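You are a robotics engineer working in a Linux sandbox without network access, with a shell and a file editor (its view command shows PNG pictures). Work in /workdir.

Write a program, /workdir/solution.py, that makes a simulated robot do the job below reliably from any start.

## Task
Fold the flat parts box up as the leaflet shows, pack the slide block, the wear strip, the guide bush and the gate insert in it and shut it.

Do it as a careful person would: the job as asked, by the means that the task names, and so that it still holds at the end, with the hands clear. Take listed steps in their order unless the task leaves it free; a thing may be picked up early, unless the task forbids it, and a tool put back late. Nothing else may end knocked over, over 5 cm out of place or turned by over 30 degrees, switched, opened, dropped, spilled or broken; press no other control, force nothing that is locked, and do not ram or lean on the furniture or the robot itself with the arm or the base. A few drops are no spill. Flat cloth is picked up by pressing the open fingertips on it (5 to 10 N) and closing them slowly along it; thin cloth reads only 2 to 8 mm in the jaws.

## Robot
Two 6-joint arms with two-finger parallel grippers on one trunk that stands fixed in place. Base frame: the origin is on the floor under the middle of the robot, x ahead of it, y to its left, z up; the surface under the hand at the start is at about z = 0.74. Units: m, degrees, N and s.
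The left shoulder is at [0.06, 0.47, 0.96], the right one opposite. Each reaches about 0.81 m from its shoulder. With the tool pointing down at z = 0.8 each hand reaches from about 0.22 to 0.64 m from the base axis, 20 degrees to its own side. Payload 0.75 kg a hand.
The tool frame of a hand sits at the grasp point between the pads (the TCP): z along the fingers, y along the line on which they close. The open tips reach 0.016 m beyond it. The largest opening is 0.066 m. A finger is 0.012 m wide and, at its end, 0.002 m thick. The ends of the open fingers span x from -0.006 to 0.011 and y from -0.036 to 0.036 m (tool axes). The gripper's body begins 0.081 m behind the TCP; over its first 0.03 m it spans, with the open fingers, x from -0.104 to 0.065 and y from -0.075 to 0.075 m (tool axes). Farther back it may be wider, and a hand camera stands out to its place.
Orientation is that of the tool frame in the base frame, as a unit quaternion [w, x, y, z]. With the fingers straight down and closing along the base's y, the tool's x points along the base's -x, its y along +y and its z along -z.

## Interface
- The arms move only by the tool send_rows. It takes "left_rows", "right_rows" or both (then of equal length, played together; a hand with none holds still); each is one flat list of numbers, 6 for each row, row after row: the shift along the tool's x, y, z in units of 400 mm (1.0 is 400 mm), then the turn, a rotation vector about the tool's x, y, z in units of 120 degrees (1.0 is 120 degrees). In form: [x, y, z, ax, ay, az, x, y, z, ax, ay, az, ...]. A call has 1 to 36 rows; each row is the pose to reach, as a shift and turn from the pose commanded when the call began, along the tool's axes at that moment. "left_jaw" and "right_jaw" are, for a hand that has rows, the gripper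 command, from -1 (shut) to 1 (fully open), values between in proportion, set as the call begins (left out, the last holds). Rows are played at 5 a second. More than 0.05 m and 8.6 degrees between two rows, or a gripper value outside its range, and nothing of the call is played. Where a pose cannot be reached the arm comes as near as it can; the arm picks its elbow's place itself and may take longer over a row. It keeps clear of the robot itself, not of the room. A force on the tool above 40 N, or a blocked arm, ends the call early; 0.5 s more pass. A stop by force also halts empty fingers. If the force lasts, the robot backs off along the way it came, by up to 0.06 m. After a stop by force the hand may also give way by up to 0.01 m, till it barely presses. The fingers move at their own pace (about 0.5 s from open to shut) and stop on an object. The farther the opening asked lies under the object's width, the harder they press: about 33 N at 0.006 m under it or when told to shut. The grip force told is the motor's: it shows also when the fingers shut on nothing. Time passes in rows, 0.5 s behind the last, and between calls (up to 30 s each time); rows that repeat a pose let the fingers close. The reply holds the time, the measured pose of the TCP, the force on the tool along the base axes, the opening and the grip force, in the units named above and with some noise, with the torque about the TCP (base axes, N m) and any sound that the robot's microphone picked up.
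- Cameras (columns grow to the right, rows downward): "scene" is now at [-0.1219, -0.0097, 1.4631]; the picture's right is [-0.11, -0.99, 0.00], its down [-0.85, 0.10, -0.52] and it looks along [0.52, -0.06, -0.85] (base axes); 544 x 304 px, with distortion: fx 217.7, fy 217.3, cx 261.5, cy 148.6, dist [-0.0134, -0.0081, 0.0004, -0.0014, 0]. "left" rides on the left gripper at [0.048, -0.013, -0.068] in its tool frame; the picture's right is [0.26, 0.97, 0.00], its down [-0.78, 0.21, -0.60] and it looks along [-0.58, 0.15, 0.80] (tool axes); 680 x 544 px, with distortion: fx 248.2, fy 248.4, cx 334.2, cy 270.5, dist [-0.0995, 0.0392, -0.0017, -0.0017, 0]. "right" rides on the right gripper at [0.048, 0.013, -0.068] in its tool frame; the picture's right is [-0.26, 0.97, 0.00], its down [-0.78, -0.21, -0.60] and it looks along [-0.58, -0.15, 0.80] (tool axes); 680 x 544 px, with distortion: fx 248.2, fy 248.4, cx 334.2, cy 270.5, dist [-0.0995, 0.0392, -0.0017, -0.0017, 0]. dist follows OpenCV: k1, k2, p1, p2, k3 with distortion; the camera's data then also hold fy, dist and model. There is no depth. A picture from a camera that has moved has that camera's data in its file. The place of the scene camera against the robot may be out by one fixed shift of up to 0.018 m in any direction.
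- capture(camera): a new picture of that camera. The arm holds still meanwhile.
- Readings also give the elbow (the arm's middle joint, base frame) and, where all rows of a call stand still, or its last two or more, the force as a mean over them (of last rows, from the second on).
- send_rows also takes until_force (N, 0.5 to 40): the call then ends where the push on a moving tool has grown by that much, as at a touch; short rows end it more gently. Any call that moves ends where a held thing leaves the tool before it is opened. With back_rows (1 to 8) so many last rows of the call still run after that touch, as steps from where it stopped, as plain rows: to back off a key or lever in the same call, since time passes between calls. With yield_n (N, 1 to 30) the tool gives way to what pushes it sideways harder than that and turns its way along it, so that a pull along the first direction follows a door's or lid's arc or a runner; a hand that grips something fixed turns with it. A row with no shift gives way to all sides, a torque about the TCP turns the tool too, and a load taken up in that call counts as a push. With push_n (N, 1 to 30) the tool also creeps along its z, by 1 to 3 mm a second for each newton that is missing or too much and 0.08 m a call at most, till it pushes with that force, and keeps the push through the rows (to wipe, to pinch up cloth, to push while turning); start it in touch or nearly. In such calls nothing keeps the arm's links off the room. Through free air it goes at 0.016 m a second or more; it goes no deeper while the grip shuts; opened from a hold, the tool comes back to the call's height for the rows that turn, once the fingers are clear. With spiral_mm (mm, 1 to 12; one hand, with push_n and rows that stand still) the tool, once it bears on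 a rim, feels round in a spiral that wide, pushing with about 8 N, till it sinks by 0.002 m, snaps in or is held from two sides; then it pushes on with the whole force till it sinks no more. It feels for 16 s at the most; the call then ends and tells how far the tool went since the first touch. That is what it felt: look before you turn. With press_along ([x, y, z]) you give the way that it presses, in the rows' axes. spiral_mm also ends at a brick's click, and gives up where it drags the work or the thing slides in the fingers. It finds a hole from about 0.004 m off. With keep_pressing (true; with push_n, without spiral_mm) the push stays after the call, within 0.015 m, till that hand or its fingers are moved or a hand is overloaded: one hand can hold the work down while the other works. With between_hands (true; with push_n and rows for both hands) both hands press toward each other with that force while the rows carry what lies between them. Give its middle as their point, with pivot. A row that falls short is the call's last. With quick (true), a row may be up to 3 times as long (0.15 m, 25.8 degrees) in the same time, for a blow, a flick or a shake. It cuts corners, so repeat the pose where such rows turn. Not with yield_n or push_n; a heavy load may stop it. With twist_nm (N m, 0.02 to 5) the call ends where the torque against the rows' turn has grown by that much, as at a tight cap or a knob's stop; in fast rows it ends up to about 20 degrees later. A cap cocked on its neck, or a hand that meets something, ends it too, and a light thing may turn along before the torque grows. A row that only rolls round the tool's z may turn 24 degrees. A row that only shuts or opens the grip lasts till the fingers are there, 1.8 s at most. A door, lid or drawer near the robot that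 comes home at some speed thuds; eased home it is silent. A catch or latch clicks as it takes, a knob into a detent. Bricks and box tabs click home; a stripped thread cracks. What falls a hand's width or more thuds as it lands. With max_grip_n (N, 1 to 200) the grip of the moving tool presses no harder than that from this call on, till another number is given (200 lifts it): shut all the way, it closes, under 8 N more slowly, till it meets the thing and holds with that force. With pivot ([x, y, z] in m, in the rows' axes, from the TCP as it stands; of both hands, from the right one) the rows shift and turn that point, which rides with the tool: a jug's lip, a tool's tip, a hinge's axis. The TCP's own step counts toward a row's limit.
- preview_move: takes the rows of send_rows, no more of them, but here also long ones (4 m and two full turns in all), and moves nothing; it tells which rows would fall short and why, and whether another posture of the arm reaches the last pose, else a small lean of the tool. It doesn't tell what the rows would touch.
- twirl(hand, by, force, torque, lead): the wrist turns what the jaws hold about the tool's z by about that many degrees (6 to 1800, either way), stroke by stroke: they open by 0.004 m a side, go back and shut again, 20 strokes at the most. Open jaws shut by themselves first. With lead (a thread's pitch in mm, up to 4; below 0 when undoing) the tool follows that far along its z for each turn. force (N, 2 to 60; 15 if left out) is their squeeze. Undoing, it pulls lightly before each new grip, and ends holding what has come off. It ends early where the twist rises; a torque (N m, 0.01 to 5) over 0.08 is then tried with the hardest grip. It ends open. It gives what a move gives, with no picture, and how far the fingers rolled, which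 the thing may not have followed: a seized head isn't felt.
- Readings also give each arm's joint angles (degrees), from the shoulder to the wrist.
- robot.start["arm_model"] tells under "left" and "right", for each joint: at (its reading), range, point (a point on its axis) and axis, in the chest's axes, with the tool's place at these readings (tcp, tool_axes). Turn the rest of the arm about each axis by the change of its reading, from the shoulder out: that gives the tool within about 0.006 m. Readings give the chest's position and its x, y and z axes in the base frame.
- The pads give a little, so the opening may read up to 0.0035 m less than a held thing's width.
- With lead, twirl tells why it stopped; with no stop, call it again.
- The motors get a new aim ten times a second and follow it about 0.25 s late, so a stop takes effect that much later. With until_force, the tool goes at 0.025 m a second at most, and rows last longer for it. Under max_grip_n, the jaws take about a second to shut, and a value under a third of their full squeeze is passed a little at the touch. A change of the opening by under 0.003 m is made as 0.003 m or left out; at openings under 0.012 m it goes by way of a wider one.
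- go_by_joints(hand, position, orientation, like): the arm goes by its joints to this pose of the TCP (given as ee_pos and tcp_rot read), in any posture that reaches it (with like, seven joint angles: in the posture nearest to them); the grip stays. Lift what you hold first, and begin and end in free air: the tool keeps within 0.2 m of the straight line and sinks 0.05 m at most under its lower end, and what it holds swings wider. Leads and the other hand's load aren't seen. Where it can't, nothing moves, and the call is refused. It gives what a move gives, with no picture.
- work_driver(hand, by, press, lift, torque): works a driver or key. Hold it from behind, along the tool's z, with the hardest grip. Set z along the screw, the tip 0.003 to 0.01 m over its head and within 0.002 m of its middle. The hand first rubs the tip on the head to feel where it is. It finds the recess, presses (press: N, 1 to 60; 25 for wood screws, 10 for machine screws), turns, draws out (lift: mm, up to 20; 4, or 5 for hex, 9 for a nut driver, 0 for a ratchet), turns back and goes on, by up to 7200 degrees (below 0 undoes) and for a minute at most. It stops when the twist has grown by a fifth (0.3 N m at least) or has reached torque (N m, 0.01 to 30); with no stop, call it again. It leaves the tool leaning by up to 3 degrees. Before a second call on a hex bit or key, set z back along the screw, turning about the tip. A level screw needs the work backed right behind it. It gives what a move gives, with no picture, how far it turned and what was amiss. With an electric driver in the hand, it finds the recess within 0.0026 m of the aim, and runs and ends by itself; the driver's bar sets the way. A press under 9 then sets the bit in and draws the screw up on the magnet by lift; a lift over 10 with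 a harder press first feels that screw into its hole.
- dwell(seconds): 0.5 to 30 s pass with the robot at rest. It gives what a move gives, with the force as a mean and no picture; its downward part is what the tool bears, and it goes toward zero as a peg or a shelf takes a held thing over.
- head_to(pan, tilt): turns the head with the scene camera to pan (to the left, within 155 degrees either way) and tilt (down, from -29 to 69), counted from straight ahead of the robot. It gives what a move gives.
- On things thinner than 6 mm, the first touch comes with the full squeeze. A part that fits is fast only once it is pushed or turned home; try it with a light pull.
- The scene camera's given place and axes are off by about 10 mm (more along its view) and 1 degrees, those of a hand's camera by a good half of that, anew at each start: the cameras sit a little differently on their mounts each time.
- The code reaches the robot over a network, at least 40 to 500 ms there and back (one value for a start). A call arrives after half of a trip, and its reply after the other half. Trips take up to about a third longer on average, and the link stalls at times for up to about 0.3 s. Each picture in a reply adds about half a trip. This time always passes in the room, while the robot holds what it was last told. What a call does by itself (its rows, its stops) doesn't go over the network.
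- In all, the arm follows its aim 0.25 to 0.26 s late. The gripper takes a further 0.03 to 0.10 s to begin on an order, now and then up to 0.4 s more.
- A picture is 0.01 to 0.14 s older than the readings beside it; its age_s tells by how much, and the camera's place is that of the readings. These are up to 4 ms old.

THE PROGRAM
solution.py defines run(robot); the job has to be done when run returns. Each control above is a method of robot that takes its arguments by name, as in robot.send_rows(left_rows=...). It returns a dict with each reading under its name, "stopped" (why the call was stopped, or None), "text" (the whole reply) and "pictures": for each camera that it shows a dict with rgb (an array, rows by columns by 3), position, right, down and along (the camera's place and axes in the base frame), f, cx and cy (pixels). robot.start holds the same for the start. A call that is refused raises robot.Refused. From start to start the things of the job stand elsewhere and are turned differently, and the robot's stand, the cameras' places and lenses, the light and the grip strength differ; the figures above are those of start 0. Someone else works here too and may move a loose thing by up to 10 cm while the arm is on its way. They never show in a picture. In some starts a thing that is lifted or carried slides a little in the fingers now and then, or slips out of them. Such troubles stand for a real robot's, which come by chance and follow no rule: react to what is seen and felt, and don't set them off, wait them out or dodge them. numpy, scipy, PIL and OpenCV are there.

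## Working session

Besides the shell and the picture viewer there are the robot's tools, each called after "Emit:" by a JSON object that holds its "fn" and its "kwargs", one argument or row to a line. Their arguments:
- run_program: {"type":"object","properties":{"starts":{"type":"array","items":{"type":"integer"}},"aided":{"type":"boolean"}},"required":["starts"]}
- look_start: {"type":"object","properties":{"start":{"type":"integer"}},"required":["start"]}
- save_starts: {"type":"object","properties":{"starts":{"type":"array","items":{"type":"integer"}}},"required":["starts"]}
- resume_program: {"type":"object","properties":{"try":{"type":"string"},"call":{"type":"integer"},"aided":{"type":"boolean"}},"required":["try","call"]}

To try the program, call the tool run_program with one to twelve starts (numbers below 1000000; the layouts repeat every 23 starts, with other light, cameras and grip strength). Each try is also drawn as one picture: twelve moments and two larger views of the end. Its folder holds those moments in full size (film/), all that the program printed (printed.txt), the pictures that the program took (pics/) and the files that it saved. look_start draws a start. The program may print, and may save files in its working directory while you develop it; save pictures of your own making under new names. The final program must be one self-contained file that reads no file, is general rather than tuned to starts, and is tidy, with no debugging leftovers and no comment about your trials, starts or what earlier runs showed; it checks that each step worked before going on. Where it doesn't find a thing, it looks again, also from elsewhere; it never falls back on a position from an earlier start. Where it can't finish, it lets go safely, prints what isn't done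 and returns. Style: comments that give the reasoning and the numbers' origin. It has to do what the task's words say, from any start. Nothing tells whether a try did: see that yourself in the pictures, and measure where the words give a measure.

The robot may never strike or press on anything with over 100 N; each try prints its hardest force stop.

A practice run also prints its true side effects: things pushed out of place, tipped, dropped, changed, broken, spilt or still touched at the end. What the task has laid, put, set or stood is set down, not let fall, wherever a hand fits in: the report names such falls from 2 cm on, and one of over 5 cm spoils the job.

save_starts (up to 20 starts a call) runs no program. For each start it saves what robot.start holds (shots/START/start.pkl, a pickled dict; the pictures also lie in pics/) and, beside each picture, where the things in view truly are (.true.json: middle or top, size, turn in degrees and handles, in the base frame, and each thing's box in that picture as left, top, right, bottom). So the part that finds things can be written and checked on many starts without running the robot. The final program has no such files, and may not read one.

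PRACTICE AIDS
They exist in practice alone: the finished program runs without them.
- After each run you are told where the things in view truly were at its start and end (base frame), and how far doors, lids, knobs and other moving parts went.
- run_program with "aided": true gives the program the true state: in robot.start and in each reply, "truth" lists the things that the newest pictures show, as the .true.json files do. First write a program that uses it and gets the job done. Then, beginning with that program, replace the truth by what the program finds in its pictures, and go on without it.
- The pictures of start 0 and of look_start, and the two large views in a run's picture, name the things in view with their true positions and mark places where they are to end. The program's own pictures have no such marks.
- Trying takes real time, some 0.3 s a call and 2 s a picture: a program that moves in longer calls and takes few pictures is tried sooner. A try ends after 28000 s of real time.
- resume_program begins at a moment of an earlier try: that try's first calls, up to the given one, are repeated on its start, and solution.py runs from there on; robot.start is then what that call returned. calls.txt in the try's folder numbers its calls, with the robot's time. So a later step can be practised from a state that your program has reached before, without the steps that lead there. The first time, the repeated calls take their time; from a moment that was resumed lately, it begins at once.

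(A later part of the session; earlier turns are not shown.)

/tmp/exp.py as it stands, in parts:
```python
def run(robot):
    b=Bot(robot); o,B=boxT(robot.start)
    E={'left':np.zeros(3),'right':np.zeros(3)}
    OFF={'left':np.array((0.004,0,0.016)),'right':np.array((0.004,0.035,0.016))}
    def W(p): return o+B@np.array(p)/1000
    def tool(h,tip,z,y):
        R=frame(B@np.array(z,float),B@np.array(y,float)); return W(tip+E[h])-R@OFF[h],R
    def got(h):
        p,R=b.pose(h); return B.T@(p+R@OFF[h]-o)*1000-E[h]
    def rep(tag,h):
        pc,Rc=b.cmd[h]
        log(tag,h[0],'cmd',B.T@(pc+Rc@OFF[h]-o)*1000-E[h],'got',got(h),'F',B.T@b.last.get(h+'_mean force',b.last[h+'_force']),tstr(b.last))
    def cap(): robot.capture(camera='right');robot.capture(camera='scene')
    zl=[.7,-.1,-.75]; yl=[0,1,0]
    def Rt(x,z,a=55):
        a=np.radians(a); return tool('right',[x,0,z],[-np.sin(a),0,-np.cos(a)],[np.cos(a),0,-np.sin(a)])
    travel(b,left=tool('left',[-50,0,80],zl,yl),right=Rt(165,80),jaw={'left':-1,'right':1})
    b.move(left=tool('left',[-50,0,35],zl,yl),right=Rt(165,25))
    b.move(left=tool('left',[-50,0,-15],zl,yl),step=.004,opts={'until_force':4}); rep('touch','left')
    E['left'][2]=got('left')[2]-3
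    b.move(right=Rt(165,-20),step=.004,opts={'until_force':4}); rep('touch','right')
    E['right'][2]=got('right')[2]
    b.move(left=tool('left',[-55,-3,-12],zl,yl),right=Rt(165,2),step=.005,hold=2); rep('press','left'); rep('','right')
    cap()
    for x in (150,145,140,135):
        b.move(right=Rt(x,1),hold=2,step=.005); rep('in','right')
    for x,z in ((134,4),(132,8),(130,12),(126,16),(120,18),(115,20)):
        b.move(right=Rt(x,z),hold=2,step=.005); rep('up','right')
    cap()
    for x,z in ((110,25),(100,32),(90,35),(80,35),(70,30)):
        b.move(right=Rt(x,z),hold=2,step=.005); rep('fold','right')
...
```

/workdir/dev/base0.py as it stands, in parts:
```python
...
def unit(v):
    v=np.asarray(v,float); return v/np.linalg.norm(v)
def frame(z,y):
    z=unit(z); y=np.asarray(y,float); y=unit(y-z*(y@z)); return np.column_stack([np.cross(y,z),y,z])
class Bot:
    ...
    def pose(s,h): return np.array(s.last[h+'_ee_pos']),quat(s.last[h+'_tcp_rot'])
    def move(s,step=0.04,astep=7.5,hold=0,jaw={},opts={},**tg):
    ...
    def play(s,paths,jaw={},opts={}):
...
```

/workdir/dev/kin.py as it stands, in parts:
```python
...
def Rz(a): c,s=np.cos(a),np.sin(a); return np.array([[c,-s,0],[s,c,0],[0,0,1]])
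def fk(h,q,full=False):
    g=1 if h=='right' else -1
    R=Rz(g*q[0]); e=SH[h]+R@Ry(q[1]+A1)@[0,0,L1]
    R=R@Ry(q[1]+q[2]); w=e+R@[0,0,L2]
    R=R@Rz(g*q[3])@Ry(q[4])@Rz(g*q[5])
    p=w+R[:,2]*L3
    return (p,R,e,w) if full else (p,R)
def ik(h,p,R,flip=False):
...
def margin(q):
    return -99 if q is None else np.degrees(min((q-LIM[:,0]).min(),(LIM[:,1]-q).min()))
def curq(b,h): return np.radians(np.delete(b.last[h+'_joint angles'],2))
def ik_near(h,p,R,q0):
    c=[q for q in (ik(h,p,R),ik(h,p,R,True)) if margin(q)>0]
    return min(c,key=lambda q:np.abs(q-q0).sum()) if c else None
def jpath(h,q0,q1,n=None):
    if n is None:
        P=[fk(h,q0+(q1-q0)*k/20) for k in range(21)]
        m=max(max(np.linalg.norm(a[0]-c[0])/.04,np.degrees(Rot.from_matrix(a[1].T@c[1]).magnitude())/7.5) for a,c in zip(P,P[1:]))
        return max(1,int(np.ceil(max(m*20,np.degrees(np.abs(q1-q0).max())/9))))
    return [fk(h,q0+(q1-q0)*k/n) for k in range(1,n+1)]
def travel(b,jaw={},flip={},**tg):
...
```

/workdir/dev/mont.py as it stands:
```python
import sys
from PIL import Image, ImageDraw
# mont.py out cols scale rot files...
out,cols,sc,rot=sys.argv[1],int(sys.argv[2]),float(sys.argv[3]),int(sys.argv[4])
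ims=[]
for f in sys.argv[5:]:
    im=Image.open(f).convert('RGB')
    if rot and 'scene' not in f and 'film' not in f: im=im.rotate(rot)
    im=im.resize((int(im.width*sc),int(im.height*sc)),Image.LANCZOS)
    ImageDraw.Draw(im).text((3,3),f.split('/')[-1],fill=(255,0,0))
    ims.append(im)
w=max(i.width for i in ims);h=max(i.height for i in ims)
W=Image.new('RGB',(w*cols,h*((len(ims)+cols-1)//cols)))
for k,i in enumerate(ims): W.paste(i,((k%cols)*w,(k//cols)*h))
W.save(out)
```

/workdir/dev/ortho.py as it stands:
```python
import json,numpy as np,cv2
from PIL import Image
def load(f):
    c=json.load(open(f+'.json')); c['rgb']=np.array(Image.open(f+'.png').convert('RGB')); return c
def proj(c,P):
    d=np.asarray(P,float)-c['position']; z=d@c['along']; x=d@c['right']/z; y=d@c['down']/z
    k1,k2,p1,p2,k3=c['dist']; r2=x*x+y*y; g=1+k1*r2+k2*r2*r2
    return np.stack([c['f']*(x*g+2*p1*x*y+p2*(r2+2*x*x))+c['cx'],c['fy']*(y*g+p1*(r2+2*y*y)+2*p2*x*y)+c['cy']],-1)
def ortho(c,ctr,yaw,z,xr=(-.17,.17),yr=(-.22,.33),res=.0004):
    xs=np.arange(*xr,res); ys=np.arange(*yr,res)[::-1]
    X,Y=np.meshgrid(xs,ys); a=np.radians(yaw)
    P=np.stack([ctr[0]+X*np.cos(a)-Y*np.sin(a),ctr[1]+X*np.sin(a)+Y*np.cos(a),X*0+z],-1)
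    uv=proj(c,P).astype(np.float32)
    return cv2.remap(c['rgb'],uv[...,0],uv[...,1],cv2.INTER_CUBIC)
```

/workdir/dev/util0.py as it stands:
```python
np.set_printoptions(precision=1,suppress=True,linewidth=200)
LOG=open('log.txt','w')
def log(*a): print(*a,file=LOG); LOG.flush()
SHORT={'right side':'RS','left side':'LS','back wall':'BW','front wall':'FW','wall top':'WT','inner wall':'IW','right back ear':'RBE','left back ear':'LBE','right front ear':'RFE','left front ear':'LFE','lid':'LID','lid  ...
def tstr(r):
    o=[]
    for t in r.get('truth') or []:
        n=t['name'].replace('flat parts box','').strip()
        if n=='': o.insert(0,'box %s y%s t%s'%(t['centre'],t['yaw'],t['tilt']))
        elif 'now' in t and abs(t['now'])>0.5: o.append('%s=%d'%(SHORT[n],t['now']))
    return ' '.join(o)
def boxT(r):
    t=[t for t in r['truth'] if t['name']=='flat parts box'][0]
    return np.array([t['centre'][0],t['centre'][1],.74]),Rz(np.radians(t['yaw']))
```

View /tmp/a.png

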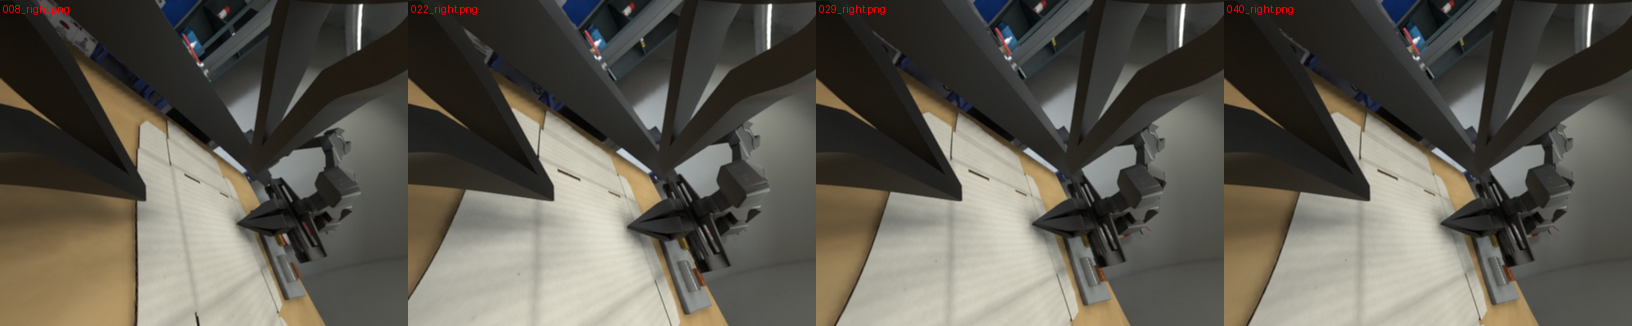

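```bash
cd /workdir; python3 - <<'E'
s=open('/tmp/exp.py').read()
a=s.index("    b.move(left=tool('left',[-50,0,-15]"); c=s.index("    b.move(left=tool('left',[-55")
s=s[:a]+"""    def touch(h,f,z0):
        prev=None
        for k,z in enumerate(np.arange(z0,-30,-3.)):
            b.move(**{h:f(z)}); g=got(h)[2]
            if k>2 and prev-g<1.0: break
            prev=g
        rep('touch',h); return g
    E['left'][2]=touch('left',lambda z:tool('left',[-50,0,z],zl,yl),32)-3
    E['right'][2]=touch('right',lambda z:Rt(165,z),15)
"""+s[c:]
open('/tmp/exp.py','w').write(s)
E
cat dev/base0.py dev/kin.py dev/util0.py /tmp/exp.py > solution.py
```

```text
(no output)
```

Emit:
{"fn": "run_program", "kwargs": {
  "starts": [0],
  "aided": true
}}

```text
start 0: the program ran to its end; ended at 84 s after 51 calls; force stops 0; side effects: rb is still touched; picture: runs/010_start0/film.png
truly, at the start (base frame, m): flat parts box middle [0.352, -0.146, 0.741], turned -98.0 degrees; slide block middle [0.473, 0.059, 0.761], turned 160.0 degrees; flat parts box inside top [0.354, -0.146, 0.743], turned -98.0 degrees; wear strip middle [0.417, 0.172, 0.76], turned 160.0 degrees; guide bush middle [0.387, 0.091, 0.761], turned 160.0 degrees; gate insert middle [0.503, 0.14, 0.76], turned 160.0 degrees; flat parts box right side middle [0.336, -0.261, 0.741], turned to 0.0 degrees (shut 90.0, open 0.0); flat parts box back wall middle [0.448, -0.159, 0.741], turned to -0.0 degrees (shut 90.0, open 0.0); flat parts box right back ear middle [0.431, -0.274, 0.741], turned to 0.0 degrees (shut 90.0, open 0.0); flat parts box front wall middle [0.257, -0.132, 0.741], turned to -0.0 degrees (shut 90.0, open 0.0); flat parts box right front ear middle [0.239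, -0.247, 0.741], turned to -0.0 degrees (shut 90.0, open 0.0); grey kit board middle [0.449, 0.123, 0.746], turned 160.0 degrees; flat parts box wall top middle [0.23, -0.128, 0.741], turned to -0.0 degrees (shut 90.0, open 0.0); flat parts box left side middle [0.369, -0.031, 0.741], turned to 0.0 degrees (shut 90.0, open 0.0); flat parts box lid middle [0.538, -0.172, 0.741], turned to 0.0 degrees (shut 90.0, open 0.0); flat parts box right lid wing middle [0.526, -0.277, 0.741], turned to 0.0 degrees (shut 90.0, open 0.0)
truly, at the end (base frame, m): flat parts box middle [0.362, -0.136, 0.741], turned -100.0 degrees; slide block middle [0.473, 0.059, 0.761], turned 160.0 degrees; flat parts box inside top [0.364, -0.136, 0.743], turned -100.0 degrees; wear strip middle [0.417, 0.172, 0.76], turned 160.0 degrees; guide bush middle [0.387, 0.091, 0.761], turned 160.0 degrees; gate insert middle [0.503, 0.14, 0.76], turned 160.0 degrees; flat parts box right side middle [0.342, -0.25, 0.743], turned to 4.1 degrees (shut 90.0, open 0.0); flat parts box left side middle [0.382, -0.021, 0.742], turned to 0.2 degrees (shut 90.0, open 0.0); flat parts box front wall middle [0.267, -0.119, 0.742], turned to 0.1 degrees (shut 90.0, open 0.0); flat parts box right front ear middle [0.246, -0.233, 0.743], turned to -0.0 degrees (shut 90.0, open 0.0); flat parts box left front ear middle [0.286, -0.005, 0.742], turned to 0.0 degrees (shut 90.0, open 0.0); flat parts box right back ear middle [0.436, -0.266, 0.743], turned to 0.0 degrees (shut 90.0, open 0.0); flat parts box back wall middle [0.457, -0.152, 0.741], turned to 0.0 degrees (shut 90.0, open 0.0); flat parts box left back ear middle [0.477, -0.038, 0.742], turned to 0.0 degrees (shut 90.0, open 0.0); flat parts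 box wall top middle [0.24, -0.114, 0.742], turned to -0.0 degrees (shut 90.0, open 0.0); flat parts box inner wall middle [0.213, -0.109, 0.742], turned to -0.0 degrees (shut 90.0, open 0.0)
truly, parts that move: flat parts box right side turns from 90 (shut) to 0 (open) degrees: 0 at the start, 0 to 20 on the way, 4.1 at the end; flat parts box back wall turns from 90 (shut) to 0 (open) degrees: -0 at the start, -0 to -0 on the way, 0 at the end; flat parts box right back ear turns from 90 (shut) to 0 (open) degrees: 0 at the start, 0 to 0 on the way, 0 at the end; flat parts box front wall turns from 90 (shut) to 0 (open) degrees: -0 at the start, -0 to 0.1 on the way, 0.1 at the end; flat parts box right front ear turns from 90 (shut) to 0 (open) degrees: -0 at the start, -0 to -0 on the way, -0 at the end; flat parts box wall top turns from 90 (shut) to 0 (open) degrees: -0 at the start, -0 to -0 on the way, -0 at the end; flat parts box left side turns from 90 (shut) to 0 (open) degrees: 0 at the start, 0 to 0.2 on the way, 0.2 at the end; flat parts box lid turns from 90 (shut) to 0 (open) degrees: 0 at the start, 0 to 0 on the way, 0 at the end
```

```bash
cd /workdir; R=$(ls -d runs/* | tail -1); P=$R/pics; cat $R/log.txt ; python3 dev/mont.py /tmp/a.png 4 0.6 180 $(ls $P/*right.png | tail -n +2)
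```

```text
touch l cmd [-50.  -0.  11.] got [-50.    1.6  16.5] F [-9.2 -7.6  7.2] box [0.353, -0.147, 0.741] y-98.0 t0
touch r cmd [165.  -0. -12.] got [162.3   0.4  -5.6] F [ 6.3 -7.7 18. ] box [0.353, -0.148, 0.741] y-98.0 t0
press l cmd [-55.  -3. -12.] got [-49.3   3.4   2.8] F [4.1 6.4 9. ] box [0.354, -0.148, 0.741] y-98.0 t0
 r cmd [165.  -0.   2.] got [162.5  -0.    0.9] F [-0.1  1.4 -7.7] box [0.354, -0.148, 0.741] y-98.0 t0
in r cmd [150.   0.   1.] got [149.   -2.1   1.2] F [ 2.8 -2.3 -2. ] box [0.354, -0.148, 0.741] y-98.0 t0
in r cmd [145.   0.   1.] got [148.6   2.3   0.9] F [ 7.2 -2.8  0.2] box [0.354, -0.148, 0.741] y-98.0 t0
in r cmd [140.   0.   1.] got [148.2   6.    0.8] F [12.8 -3.3  2.9] box [0.354, -0.148, 0.741] y-98.0 t0
in r cmd [135.   0.   1.] got [146.9   7.4   0.8] F [15.7 -2.8  2.8] box [0.355, -0.147, 0.741] y-98.0 t0
up r cmd [134.   0.   4.] got [146.6   7.7   0.9] F [15.  -2.3 -3.8] box [0.355, -0.147, 0.741] y-98.0 t0
up r cmd [132.   0.   8.] got [145.9   8.    2.9] F [14.3  1.7 -9.3] box [0.356, -0.146, 0.741] y-98.0 t0 RS=2
up r cmd [130.   0.  12.] got [144.7   9.7   6.8] F [14.3  3.1 -9.8] box [0.357, -0.146, 0.741] y-98.0 t0 RS=5
up r cmd [126.   0.  16.] got [143.   11.1  10.3] F [16.6  3.4 -9.4] box [0.358, -0.145, 0.741] y-97.0 t0 RS=9
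up r cmd [120.   0.  18.] got [137.3   9.2  11.7] F [16.4  2.1 -8.3] box [0.36, -0.139, 0.741] y-99.0 t0 RS=11
up r cmd [115.  -0.  20.] got [134.7   8.5  11.8] F [18.4 -0.  -7.5] box [0.361, -0.137, 0.741] y-99.0 t0 RS=11
fold r cmd [110.  -0.  25.] got [129.9   9.5  18.5] F [19.  -1.5 -6.3] box [0.363, -0.134, 0.741] y-100.0 t0 RS=20
  rel r cmd [130.   0.  20.] got [126.8   2.6  22. ] F [-1.8  2.7 -1.4] box [0.362, -0.135, 0.741] y-100.0 t0 RS=4
fold r cmd [100.  -0.  32.] got [100.7  -4.   28.3] F [ 1.4 -0.9 -7.1] box [0.362, -0.135, 0.741] y-100.0 t0 RS=4
  rel r cmd [130.   0.  20.] got [125.5   4.5  24.2] F [-1.2  1.5  3.3] box [0.362, -0.135, 0.741] y-100.0 t0 RS=4
fold r cmd [90. -0. 35.] got [90.8 -5.1 31.3] F [ 1.9 -0.9 -7. ] box [0.362, -0.135, 0.741] y-100.0 t0 RS=4
  rel r cmd [130.   0.  20.] got [125.1   4.   24.4] F [-1.2  1.7  3.4] box [0.362, -0.135, 0.741] y-100.0 t0 RS=4
fold r cmd [80. -0. 35.] got [81.3 -3.5 31.5] F [ 2.1 -1.2 -6.3] box [0.362, -0.135, 0.741] y-100.0 t0 RS=4
  rel r cmd [130.   0.  20.] got [126.4   3.6  23.1] F [-1.5  1.5  2.6] box [0.362, -0.135, 0.741] y-100.0 t0 RS=4
fold r cmd [70.  0. 30.] got [71.7 -3.5 27.5] F [ 2.1 -1.2 -5.9] box [0.362, -0.135, 0.741] y-100.0 t0 RS=4
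  rel r cmd [130.   0.  20.] got [127.2   3.   23.2] F [-1.6  2.4  0.9] box [0.362, -0.135, 0.741] y-100.0 t0 RS=4
  later r cmd [130.   0.  20.] got [127.2   1.3  22.8] F [-0.4  0.9  0.4] box [0.362, -0.136, 0.741] y-100.0 t0 RS=4
```

View /tmp/a.png

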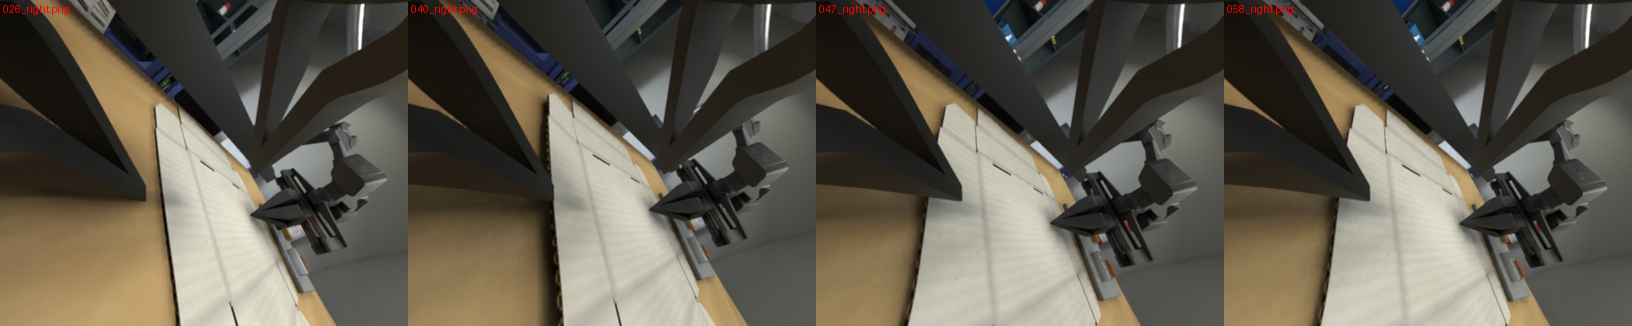

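```bash
cd /workdir; python3 - <<'E'
s=open('/tmp/exp.py').read()
a=s.index("    def touch(h,f,z0)")
s=s[:a]+"""    E['left'][2]=13.5; E['right'][:]=(5,0,-5.6)
    b.move(left=tool('left',[-50,0,5],zl,yl),right=Rt(155,2),step=.01)
    b.move(left=tool('left',[-55,-3,-14],zl,yl),right=Rt(150,0),step=.005,hold=1)
    robot.capture(camera='right')
    def arc(r,a0,a1,back=0):
        P=[]
        for a in np.radians(np.linspace(a0,a1,max(2,int(abs(a1-a0)/6)+1))): P.append(Rt(91+r*np.cos(a)+back*np.sin(a),r*np.sin(a)-back*np.cos(a)+1))
        return P
    b.move(right=Rt(134,0),step=.005); rep('in','right')
    for a in (15,30,45):
        b.play({'right':arc(43,a-15,a)}); rep('lift','right')
    b.move(right=Rt(160,35),step=.01,hold=1); rep('rel','right')
    b.move(right=Rt(150,6),step=.015);b.move(right=Rt(125,6),step=.01); rep('under','right'); cap()
    for a in (60,90,110,130,150):
        b.move(right=Rt(125,25),step=.02)
        b.play({'right':arc(40,35,a)}); rep('fold','right')
        if a==130: cap()
        b.play({'right':arc(40,a,35)}); rep('  rel','right')
    robot.dwell(seconds=10); b.move(right=Rt(150,30),step=.01); rep('  later','right'); cap()
"""
open('/tmp/exp.py','w').write(s)
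E
cat dev/base0.py dev/kin.py dev/util0.py /tmp/exp.py > solution.py
```

```text
(no output)
```

Emit:
{"fn": "run_program", "kwargs": {
  "starts": [0],
  "aided": true
}}

```text
start 0: the program ran to its end; ended at 74 s after 35 calls; force stops 0; side effects: rb is still touched; picture: runs/011_start0/film.png
truly, at the start (base frame, m): flat parts box middle [0.352, -0.146, 0.741], turned -98.0 degrees; slide block middle [0.473, 0.059, 0.761], turned 160.0 degrees; flat parts box inside top [0.354, -0.146, 0.743], turned -98.0 degrees; wear strip middle [0.417, 0.172, 0.76], turned 160.0 degrees; guide bush middle [0.387, 0.091, 0.761], turned 160.0 degrees; gate insert middle [0.503, 0.14, 0.76], turned 160.0 degrees; flat parts box right side middle [0.336, -0.261, 0.741], turned to 0.0 degrees (shut 90.0, open 0.0); flat parts box back wall middle [0.448, -0.159, 0.741], turned to -0.0 degrees (shut 90.0, open 0.0); flat parts box right back ear middle [0.431, -0.274, 0.741], turned to 0.0 degrees (shut 90.0, open 0.0); flat parts box front wall middle [0.257, -0.132, 0.741], turned to -0.0 degrees (shut 90.0, open 0.0); flat parts box right front ear middle [0.239, -0.247, 0.741], turned to -0.0 degrees (shut 90.0, open 0.0); grey kit board middle [0.449, 0.123, 0.746], turned 160.0 degrees; flat parts box wall top middle [0.23, -0.128, 0.741], turned to -0.0 degrees (shut 90.0, open 0.0); flat parts box left side middle [0.369, -0.031, 0.741], turned to 0.0 degrees (shut 90.0, open 0.0); flat parts box lid middle [0.538, -0.172, 0.741], turned to 0.0 degrees (shut 90.0, open 0.0); flat parts box right lid wing middle [0.526, -0.277, 0.741], turned to 0.0 degrees (shut 90.0, open 0.0)
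truly, at the end (base frame, m): flat parts box middle [0.353, -0.148, 0.741], turned -98.0 degrees; slide block middle [0.473, 0.059, 0.761], turned 160.0 degrees; flat parts box inside top [0.355, -0.148, 0.743], turned -98.0 degrees; wear strip middle [0.417, 0.172, 0.76], turned 160.0 degrees; guide bush middle [0.387, 0.091, 0.761], turned 160.0 degrees; gate insert middle [0.503, 0.14, 0.76], turned 160.0 degrees; flat parts box left side middle [0.37, -0.033, 0.741], turned to 0.0 degrees (shut 90.0, open 0.0); flat parts box right side middle [0.337, -0.263, 0.742], turned to 0.0 degrees (shut 90.0, open 0.0); flat parts box front wall middle [0.258, -0.134, 0.742], turned to 0.0 degrees (shut 90.0, open 0.0); flat parts box left front ear middle [0.273, -0.019, 0.742], turned to 0.0 degrees (shut 90.0, open 0.0); flat parts box right back ear middle [0.432, -0.276, 0.741], turned to 0.0 degrees (shut 90.0, open 0.0); flat parts box left back ear middle [0.464, -0.046, 0.742], turned to 0.0 degrees (shut 90.0, open 0.0); flat parts box back wall middle [0.449, -0.161, 0.741], turned to 0.0 degrees (shut 90.0, open 0.0); flat parts box right front ear middle [0.241, -0.249, 0.742], turned to -0.0 degrees (shut 90.0, open 0.0); flat parts box wall top middle [0.23, -0.13, 0.742], turned to -0.0 degrees (shut 90.0, open 0.0); flat parts box inner wall middle [0.203, -0.127, 0.742], turned to -0.0 degrees (shut 90.0, open 0.0)
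truly, parts that move: flat parts box right side turns from 90 (shut) to 0 (open) degrees: 0 at the start, 0 to 0 on the way, 0 at the end; flat parts box back wall turns from 90 (shut) to 0 (open) degrees: -0 at the start, -0 to -0 on the way, 0 at the end; flat parts box right back ear turns from 90 (shut) to 0 (open) degrees: 0 at the start, 0 to 0 on the way, 0 at the end; flat parts box front wall turns from 90 (shut) to 0 (open) degrees: -0 at the start, -0 to -0 on the way, 0 at the end; flat parts box right front ear turns from 90 (shut) to 0 (open) degrees: -0 at the start, -0 to -0 on the way, -0 at the end; flat parts box wall top turns from 90 (shut) to 0 (open) degrees: -0 at the start, -0 to -0 on the way, -0 at the end; flat parts box left side turns from 90 (shut) to 0 (open) degrees: 0 at the start, 0 to 0 on the way, 0 at the end; flat parts box lid turns from 90 (shut) to 0 (open) degrees: 0 at the start, 0 to 0 on the way, 0 at the end
```

```bash
cd /workdir; R=$(ls -d runs/* | tail -1); P=$R/pics; cat $R/log.txt ; python3 dev/mont.py /tmp/a.png 4 0.6 180 $(ls $P/*right.png | tail -n +2)
```

```text
in r cmd [134.   0.  -0.] got [130.5   0.1   4.3] F [ 1.8 -3.7  4.8] box [0.353, -0.147, 0.741] y-98.0 t0
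lift r cmd [132.5  -0.   12.1] got [129.8   0.8  10.5] F [ 0.4  1.6 -9.5] box [0.353, -0.147, 0.741] y-98.0 t0
lift r cmd [128.2  -0.   22.5] got [125.2   2.1  21.5] F [-0.6  4.4 -8.9] box [0.353, -0.147, 0.741] y-98.0 t0
lift r cmd [121.4  -0.   31.4] got [118.7   0.4  30.7] F [-0.5  4.2 -8.4] box [0.353, -0.147, 0.741] y-98.0 t0
rel r cmd [160.  -0.  35.] got [156.7   0.1  33.4] F [-2.1  4.7 -8.3] box [0.353, -0.147, 0.741] y-98.0 t0
under r cmd [125.   0.   6.] got [122.4  -1.9  10.4] F [ 1.9 -3.6  4.6] box [0.353, -0.147, 0.741] y-98.0 t0
fold r cmd [111.    0.   35.6] got [110.8  -2.9  32.8] F [ 1.7 -1.3 -7.6] box [0.353, -0.147, 0.741] y-98.0 t0
  rel r cmd [123.8  -0.   23.9] got [120.2   4.2  27.9] F [-1.1  1.9  3.3] box [0.353, -0.147, 0.741] y-98.0 t0
fold r cmd [91. -0. 41.] got [91.2 -4.2 37.2] F [ 0.9 -1.4 -7.5] box [0.353, -0.148, 0.741] y-98.0 t0
  rel r cmd [123.8  -0.   23.9] got [119.3   4.8  28.6] F [-1.9  2.   3.9] box [0.353, -0.148, 0.741] y-98.0 t0
fold r cmd [77.3  0.  38.6] got [76.2 -1.2 42. ] F [ 3.7 -4.4  4.6] box [0.353, -0.148, 0.741] y-98.0 t0
  rel r cmd [123.8  -0.   23.9] got [119.7   4.5  28.5] F [-0.9  1.1  2.3] box [0.353, -0.148, 0.741] y-98.0 t0
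fold r cmd [65.3 -0.  31.6] got [64.3 -1.7 36.3] F [ 3.3 -4.8  5.6] box [0.353, -0.148, 0.741] y-98.0 t0
  rel r cmd [123.8  -0.   23.9] got [119.6   4.7  28.1] F [-1.5  1.9  3.6] box [0.353, -0.148, 0.741] y-98.0 t0
fold r cmd [56.4  0.  21. ] got [56.3 -1.3 24.1] F [ 3.4 -4.3  5.4] box [0.353, -0.148, 0.741] y-98.0 t0
  rel r cmd [123.8  -0.   23.9] got [119.7   3.8  28. ] F [-1.7  2.2  3.6] box [0.353, -0.148, 0.741] y-98.0 t0
  later r cmd [150.  -0.  30.] got [146.6   2.1  28.9] F [-1.7  4.7 -8.7] box [0.353, -0.148, 0.741] y-98.0 t0
```

View /tmp/a.png

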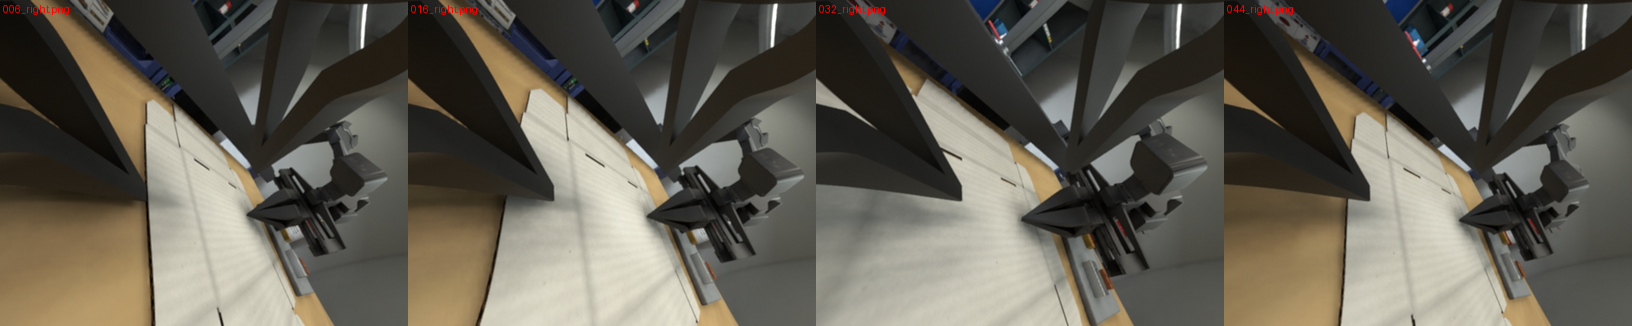

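```bash
cd /workdir; python3 - <<'E'
s=open('/tmp/exp.py').read()
s=s.replace("right=Rt(150,0),step=.005,hold=1)","right=Rt(150,-5),step=.005,hold=1)").replace("b.move(right=Rt(134,0),step=.005)","b.move(right=Rt(134,-4),step=.005)")
s=s.replace("Rt(150,6),step=.015);b.move(right=Rt(125,6)","Rt(150,-2),step=.015);b.move(right=Rt(125,-2)")
s=s.replace("tstr(b.last))","tstr(b.last)[30:],'dq',np.degrees(curq(b,h)-ik_near(h,pc,Rc,curq(b,h))),'%.0f/%.0f'%(time.time()-t0,b.last['time']))")
s=s.replace("def run(robot):","import time\ndef run(robot):\n    t0=time.time()")
open('/tmp/exp.py','w').write(s)
E
cat dev/base0.py dev/kin.py dev/util0.py /tmp/exp.py > solution.py
```

```text
(no output)
```

Emit:
{"fn": "run_program", "kwargs": {
  "starts": [0],
  "aided": true
}}

```text
start 0: the program ran to its end; ended at 74 s after 35 calls; force stops 0; side effects: rb is still touched; picture: runs/012_start0/film.png
truly, at the start (base frame, m): flat parts box middle [0.352, -0.146, 0.741], turned -98.0 degrees; slide block middle [0.473, 0.059, 0.761], turned 160.0 degrees; flat parts box inside top [0.354, -0.146, 0.743], turned -98.0 degrees; wear strip middle [0.417, 0.172, 0.76], turned 160.0 degrees; guide bush middle [0.387, 0.091, 0.761], turned 160.0 degrees; gate insert middle [0.503, 0.14, 0.76], turned 160.0 degrees; flat parts box right side middle [0.336, -0.261, 0.741], turned to 0.0 degrees (shut 90.0, open 0.0); flat parts box back wall middle [0.448, -0.159, 0.741], turned to -0.0 degrees (shut 90.0, open 0.0); flat parts box right back ear middle [0.431, -0.274, 0.741], turned to 0.0 degrees (shut 90.0, open 0.0); flat parts box front wall middle [0.257, -0.132, 0.741], turned to -0.0 degrees (shut 90.0, open 0.0); flat parts box right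 front ear middle [0.239, -0.247, 0.741], turned to -0.0 degrees (shut 90.0, open 0.0); grey kit board middle [0.449, 0.123, 0.746], turned 160.0 degrees; flat parts box wall top middle [0.23, -0.128, 0.741], turned to -0.0 degrees (shut 90.0, open 0.0); flat parts box left side middle [0.369, -0.031, 0.741], turned to 0.0 degrees (shut 90.0, open 0.0); flat parts box lid middle [0.538, -0.172, 0.741], turned to 0.0 degrees (shut 90.0, open 0.0); flat parts box right lid wing middle [0.526, -0.277, 0.741], turned to 0.0 degrees (shut 90.0, open 0.0)
truly, at the end (base frame, m): flat parts box middle [0.356, -0.147, 0.741], turned -97.0 degrees; slide block middle [0.473, 0.059, 0.761], turned 160.0 degrees; flat parts box inside top [0.358, -0.147, 0.743], turned -97.0 degrees; wear strip middle [0.417, 0.172, 0.76], turned 160.0 degrees; guide bush middle [0.387, 0.091, 0.761], turned 160.0 degrees; gate insert middle [0.503, 0.14, 0.76], turned 160.0 degrees; flat parts box right side middle [0.344, -0.243, 0.766], turned to 77.8 degrees (shut 90.0, open 0.0); flat parts box left side middle [0.371, -0.032, 0.742], turned to 1.3 degrees (shut 90.0, open 0.0); flat parts box left front ear middle [0.275, -0.019, 0.742], turned to 0.0 degrees (shut 90.0, open 0.0); flat parts box front wall middle [0.261, -0.134, 0.742], turned to 0.1 degrees (shut 90.0, open 0.0); flat parts box right front ear middle [0.247, -0.234, 0.765], turned to -8.7 degrees (shut 90.0, open 0.0); flat parts box right back ear middle [0.438, -0.259, 0.765], turned to -8.7 degrees (shut 90.0, open 0.0); flat parts box left back ear middle [0.466, -0.044, 0.742], turned to 0.0 degrees (shut 90.0, open 0.0); flat parts box back wall middle [0.452, -0.159, 0.741], turned to 0.0 degrees (shut 90.0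, open 0.0); flat parts box wall top middle [0.233, -0.131, 0.742], turned to -0.0 degrees (shut 90.0, open 0.0); flat parts box inner wall middle [0.206, -0.127, 0.742], turned to -0.0 degrees (shut 90.0, open 0.0)
truly, parts that move: flat parts box right side turns from 90 (shut) to 0 (open) degrees: 0 at the start, 0 to 143.7 on the way, 77.8 at the end; flat parts box back wall turns from 90 (shut) to 0 (open) degrees: -0 at the start, -0 to 0.9 on the way, 0 at the end; flat parts box right back ear turns from 90 (shut) to 0 (open) degrees: 0 at the start, -8.7 to 0 on the way, -8.7 at the end; flat parts box front wall turns from 90 (shut) to 0 (open) degrees: -0 at the start, -0 to 0.1 on the way, 0.1 at the end; flat parts box right front ear turns from 90 (shut) to 0 (open) degrees: -0 at the start, -17.3 to -0 on the way, -8.7 at the end; flat parts box wall top turns from 90 (shut) to 0 (open) degrees: -0 at the start, -0 to -0 on the way, -0 at the end; flat parts box left side turns from 90 (shut) to 0 (open) degrees: 0 at the start, 0 to 2.8 on the way, 1.3 at the end; flat parts box lid turns from 90 (shut) to 0 (open) degrees: 0 at the start, 0 to 0 on the way, 0 at the end
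```

```bash
cd /workdir; R=$(ls -d runs/* | tail -1); P=$R/pics; cat $R/log.txt ; python3 dev/mont.py /tmp/a.png 4 0.6 180 $(ls $P/*right.png | tail -n +2)
```

```text
in r cmd [134.   0.  -4.] got [142.4   9.6   0.6] F [15.  -4.4 11.7] 8.0 t0 dq [-2.2 -0.7  0.2  0.2  0.4 -0.2] 14/13
lift r cmd [132.5  -0.   12.1] got [141.5   8.7   7.1] F [ 11.3   4.1 -11. ] 8.0 t0 RS=5 dq [-2.   1.2 -0.6  0.4 -0.2 -0.4] 16/14
lift r cmd [128.2  -0.   22.5] got [138.4   9.8  18.5] F [10.4  4.8 -9.8] 8.0 t0 RS=19 dq [-2.2  0.8 -0.4  0.5 -0.3 -0.3] 17/16
lift r cmd [121.4  -0.   31.4] got [131.6  10.3  30.5] F [11.5  5.  -4.6] 8.0 t0 RS=35 dq [-2.3  0.3 -0.2  0.2 -0.2 -0.2] 19/17
rel r cmd [160.  -0.  35.] got [156.7   0.4  33.8] F [-1.1  5.1 -8.4] 8.0 t0 RS=12 dq [ 0.7  0.6 -0.3  0.9 -0.  -0.1] 21/19
under r cmd [125.   0.  -2.] got [123.1  -0.6   1.4] F [ 3.2 -3.7  5.7] 8.0 t0 RS=14 dq [ 0.2 -0.5  0.3  0.5  0.5 -0.5] 24/21
fold r cmd [111.    0.   35.6] got [119.    0.1  29.2] F [  8.4  -0.6 -10.5] 7.0 t3 RS=38 LS=2 BW=0 dq [-1.3  1.1  0.1 -0.2 -0.1 -0.2] 30/25
  rel r cmd [123.8  -0.   23.9] got [121.6   1.5  25.6] F [0.2 0.2 3.2] 7.0 t3 RS=30 LS=2 BW=0 dq [ 0.4 -0.2 -0.3  0.3 -0.2 -0.1] 32/27
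fold r cmd [91. -0. 41.] got [97.5  0.6 35.5] F [ 5.7 -0.  -7.7] 7.0 t1 RS=83 LS=1 dq [-1.1  0.9  0.2  0.   0.  -0.6] 37/30
  rel r cmd [123.8  -0.   23.9] got [120.5   4.7  28.4] F [-1.1  2.   3.5] 7.0 t0 RS=48 LS=1 dq [ 0.4 -0.7 -0.5  0.4 -0.1  0.2] 40/33
fold r cmd [77.3  0.  38.6] got [79.4  1.2 41.3] F [ 5.5 -4.2  4.4] 8.0 t0 RS=110 LS=1 dq [-0.4 -0.6  0.4  0.1  0.2 -0.3] 45/38
  rel r cmd [123.8  -0.   23.9] got [119.4   3.3  27.8] F [0.2 1.5 3.7] 8.0 t0 RS=55 LS=1 dq [ 0.7 -0.5 -0.5  0.6 -0.1 -0.1] 49/41
fold r cmd [65.3 -0.  31.6] got [67.2  1.4 36. ] F [ 6.1 -4.3  5.8] 8.0 t0 RS=128 LS=1 dq [-0.5 -0.8  0.5  0.   0.1  0.1] 55/46
  rel r cmd [123.8  -0.   23.9] got [119.9   4.   27.6] F [-2.2  0.1  4.1] 8.0 t0 RS=68 LS=1 dq [ 0.4 -0.4 -0.5  0.6 -0.  -0. ] 61/51
fold r cmd [56.4  0.  21. ] got [59.1  0.7 27.1] F [12.3 -8.4 16.6] 7.0 t0 RS=143 LS=1 RFE=-17 dq [-0.7 -1.1  0.6 -0.5  0.4  0.7] 68/56
  rel r cmd [123.8  -0.   23.9] got [119.5   4.   28.6] F [-1.7  1.8  3.3] 7.0 t0 RS=77 LS=1 RFE=-8 dq [ 0.5 -0.6 -0.4  0.5 -0.1  0.1] 73/61
  later r cmd [150.  -0.  30.] got [146.6   1.6  28.7] F [ -1.7   5.6 -10.2] 7.0 t0 RS=77 LS=1 RFE=-8 dq [ 0.6  0.6 -0.6  0.7  0.  -0.2] 85/73
```

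View /tmp/a.png

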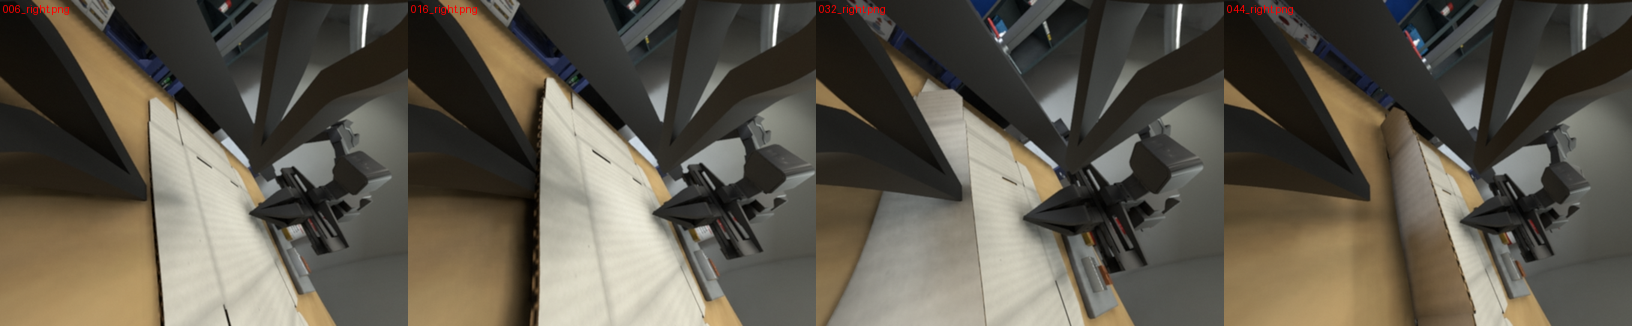

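```bash
cd /workdir
python3 - <<'E'
import json,numpy as np
np.set_printoptions(precision=1,suppress=True)
acc={}
for s in range(23):
    T={}
    for c in ['scene','right','left']:
        for t in json.load(open(f'/workdir/shots/{s}/pics/000_{c}.true.json'))['things']: T.setdefault(t['name'],t)
    b=T['flat parts box']; c=np.array(b['centre'])
    # refine yaw from far panels
    far=[T[k] for k in T if k.endswith(('box lid','lid flap','back wall'))]
    a=np.radians(b['yaw'])
    if far:
        f=max(far,key=lambda t:np.linalg.norm(t['centre']-c)); d=f['centre']-c; a=np.arctan2(d[1],d[0])-np.pi/2
    R=np.array([[np.cos(a),np.sin(a),0],[-np.sin(a),np.cos(a),0],[0,0,1]])
    for n,t in T.items():
        if 'pivot' in t: acc.setdefault(n,[]).append(np.r_[R@(t['centre']-c),R@(t['pivot']-c)]*1000)
        if 'inside' in n: acc.setdefault(n,[]).append(np.r_[R@(t['top']-c),0,0,0]*1000)
for n,v in acc.items(): print(n[15:],len(v),np.mean(v,0))
E
python3 - <<'E'
import sys; sys.path.insert(0,'/workdir/dev')
from ortho import *
c=load('/workdir/runs/004_start0/pics/022_right'); d=load('/workdir/runs/004_start0/pics/020_right')
def grid(im,xr,yr,res):
    im=im.copy()
    for k in np.arange(-.2,.33,.01):
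        x=int(round((k-xr[0])/res)); y=int(round((yr[1]-k)/res))-1
        col=(255,0,0) if round(k*100)%5==0 else (0,0,255)
        if 0<=x<im.shape[1]: im[::6,x]=col
        if 0<=y<im.shape[0]: im[y,::6]=col
    return im
a=grid(ortho(c,(.352,-.146),-98.1,.743,(-.16,.0),(-.19,-.02),.0002),(-.16,0),(-.19,-.02),.0002)
b=grid(ortho(d,(.352,-.146),-98.1,.743,(0,.16),(.06,.315),.0003),(0,.16),(.06,.315),.0003)
Image.fromarray(np.hstack([a[:849],b[:849]])).save('/tmp/a.png')
E
```

```text
inside 23 [-0.   1.7  2.   0.   0.   0. ]
right side 23 [116.2  -0.1   0.   91.4  -0.1   0. ]
back wall 23 [-0.  96.3  0.  -0.  71.8  0. ]
right back ear 20 [115.9  95.7   0.  116.8  68.1   0. ]
front wall 23 [ -0.1 -96.2   0.   -0.1 -71.6   0. ]
right front ear 17 [115.9 -97.3   0.  116.6 -68.1   0. ]
wall top 18 [  -0.2 -124.     0.    -0.2 -120.4    0. ]
left side 20 [-116.2    0.2    0.   -91.6    0.1    0. ]
lid 10 [  0.  187.3   0.   -0.  120.6   0. ]
right lid wing 7 [105.5 190.3   0.   86.9 187.5   0. ]
left back ear 15 [-115.9   95.6    0.  -116.6   68.2    0. ]
left front ear 16 [-116.3  -97.4    0.  -117.   -67.9    0. ]
left lid wing 5 [-105.6  190.     0.   -86.9  186.8    0. ]
inner wall 15 [  -0.3 -151.4    0.    -0.4 -127.4    0. ]
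lid flap 1 [  0.  273.7   0.    0.4 253.2   0. ]
```

View /tmp/a.png

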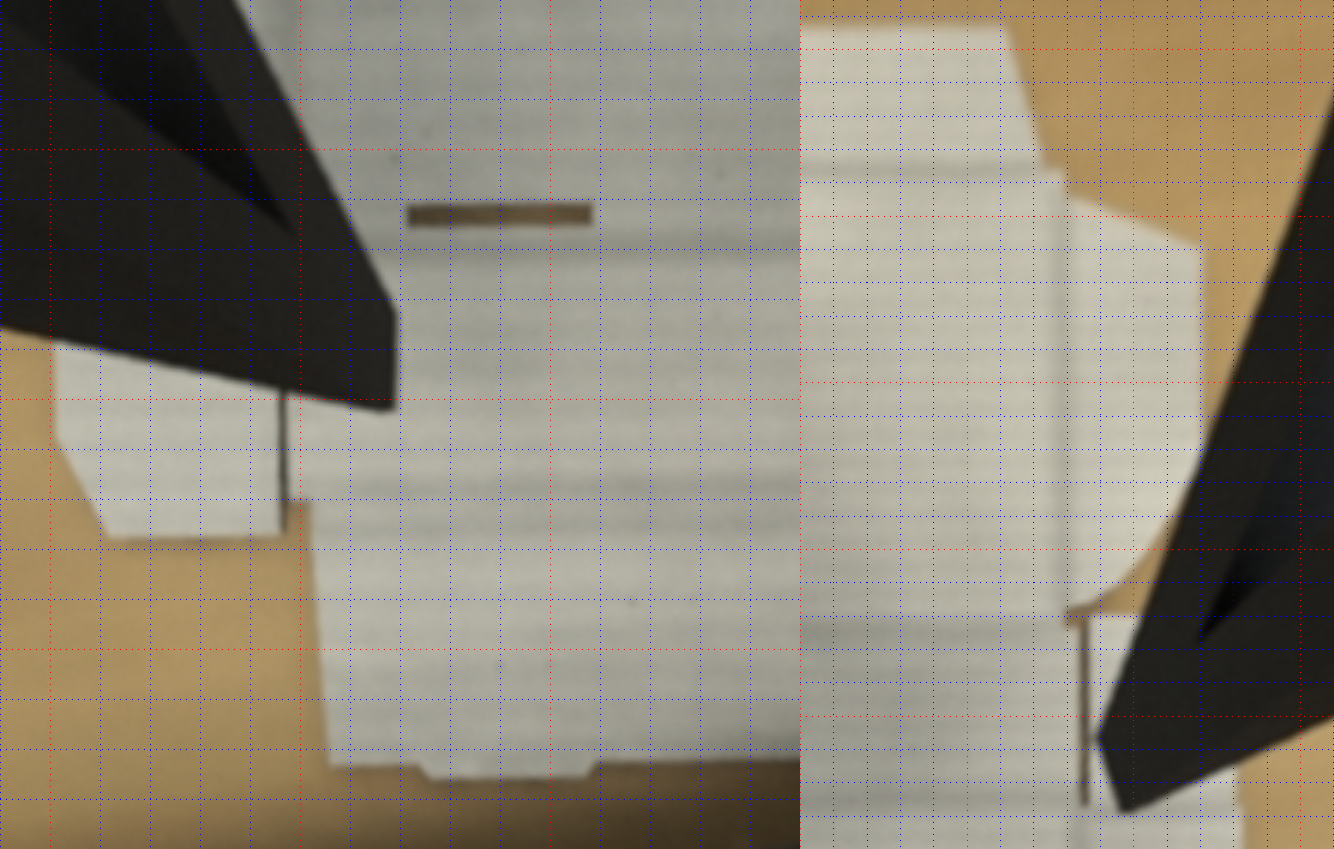

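```bash
cd /workdir; cat > /tmp/exp.py <<'E'
CAMR={h:Rot.from_matrix(np.column_stack([[0.256*g,0.9667,0.0],[-0.776,0.2055*g,-0.597],[-0.5768,0.1528*g,0.8025]])).as_matrix() for h,g in(('left',1),('right',-1))}
def run(robot):
    b=Bot(robot); o,B=boxT(robot.start); rng=np.random.default_rng(1); out=[]
    D=frame([0,0,-1],[0,1,0])
    park={'left':([.30,.30,1.0],D),'right':([.32,-.45,1.0],D)}
    for h,oth in(('right','left'),('left','right')):
        travel(b,**{oth:park[oth]}); n=0
        while n<(16 if h=='right' else 12):
            p=o+np.array([rng.uniform(-.1,.12),rng.uniform(-.14,.16),rng.uniform(.07,.16)])
            t=np.radians(rng.uniform(0,55)); az=rng.uniform(-np.pi,np.pi)
            R=Rot.from_rotvec(t*np.array([np.cos(az),np.sin(az),0])).as_matrix()@Rz(rng.uniform(-2,2))@D
            q=ik(h,p,R)
            if margin(q)<10 or q[4]<.35 or q[2]<.45: continue
            _,_,e,w=fk(h,q,True)
            if min(w[0],(p-R[:,2]*.1)[0])<.31 or p[0]<.27: continue
            c=p+R@[.048,0,-.068]; al=R@CAMR[h][:,2]
            d=unit(o+B@[0,.03,0]-c)
            if d@(al-.35*R@CAMR[h][:,1])<.95: continue
            q0=ik_near(h,*b.cmd[h],curq(b,h))
            if np.abs(q-q0).max()>2.2 and rng.random()<.97: continue
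            P=jpath(h,q0,q,12)
            if min(x[0][2] for x in P)<.79 or min(x[0][0] for x in P)<.25: continue
            r=travel(b,**{h:(p,R)}); n+=1
            pic=robot.capture(camera=h)['pictures'][h]
            out.append(dict(h=h,q=curq(b,h),qc=q,q0=q0,pose=b.pose(h),pic=pic,box=(o,B)))
    pickle.dump(out,open('cal.pkl','wb'))
E
cat dev/base0.py dev/kin.py dev/util0.py /tmp/exp.py > solution.py
```

```text
(no output)
```

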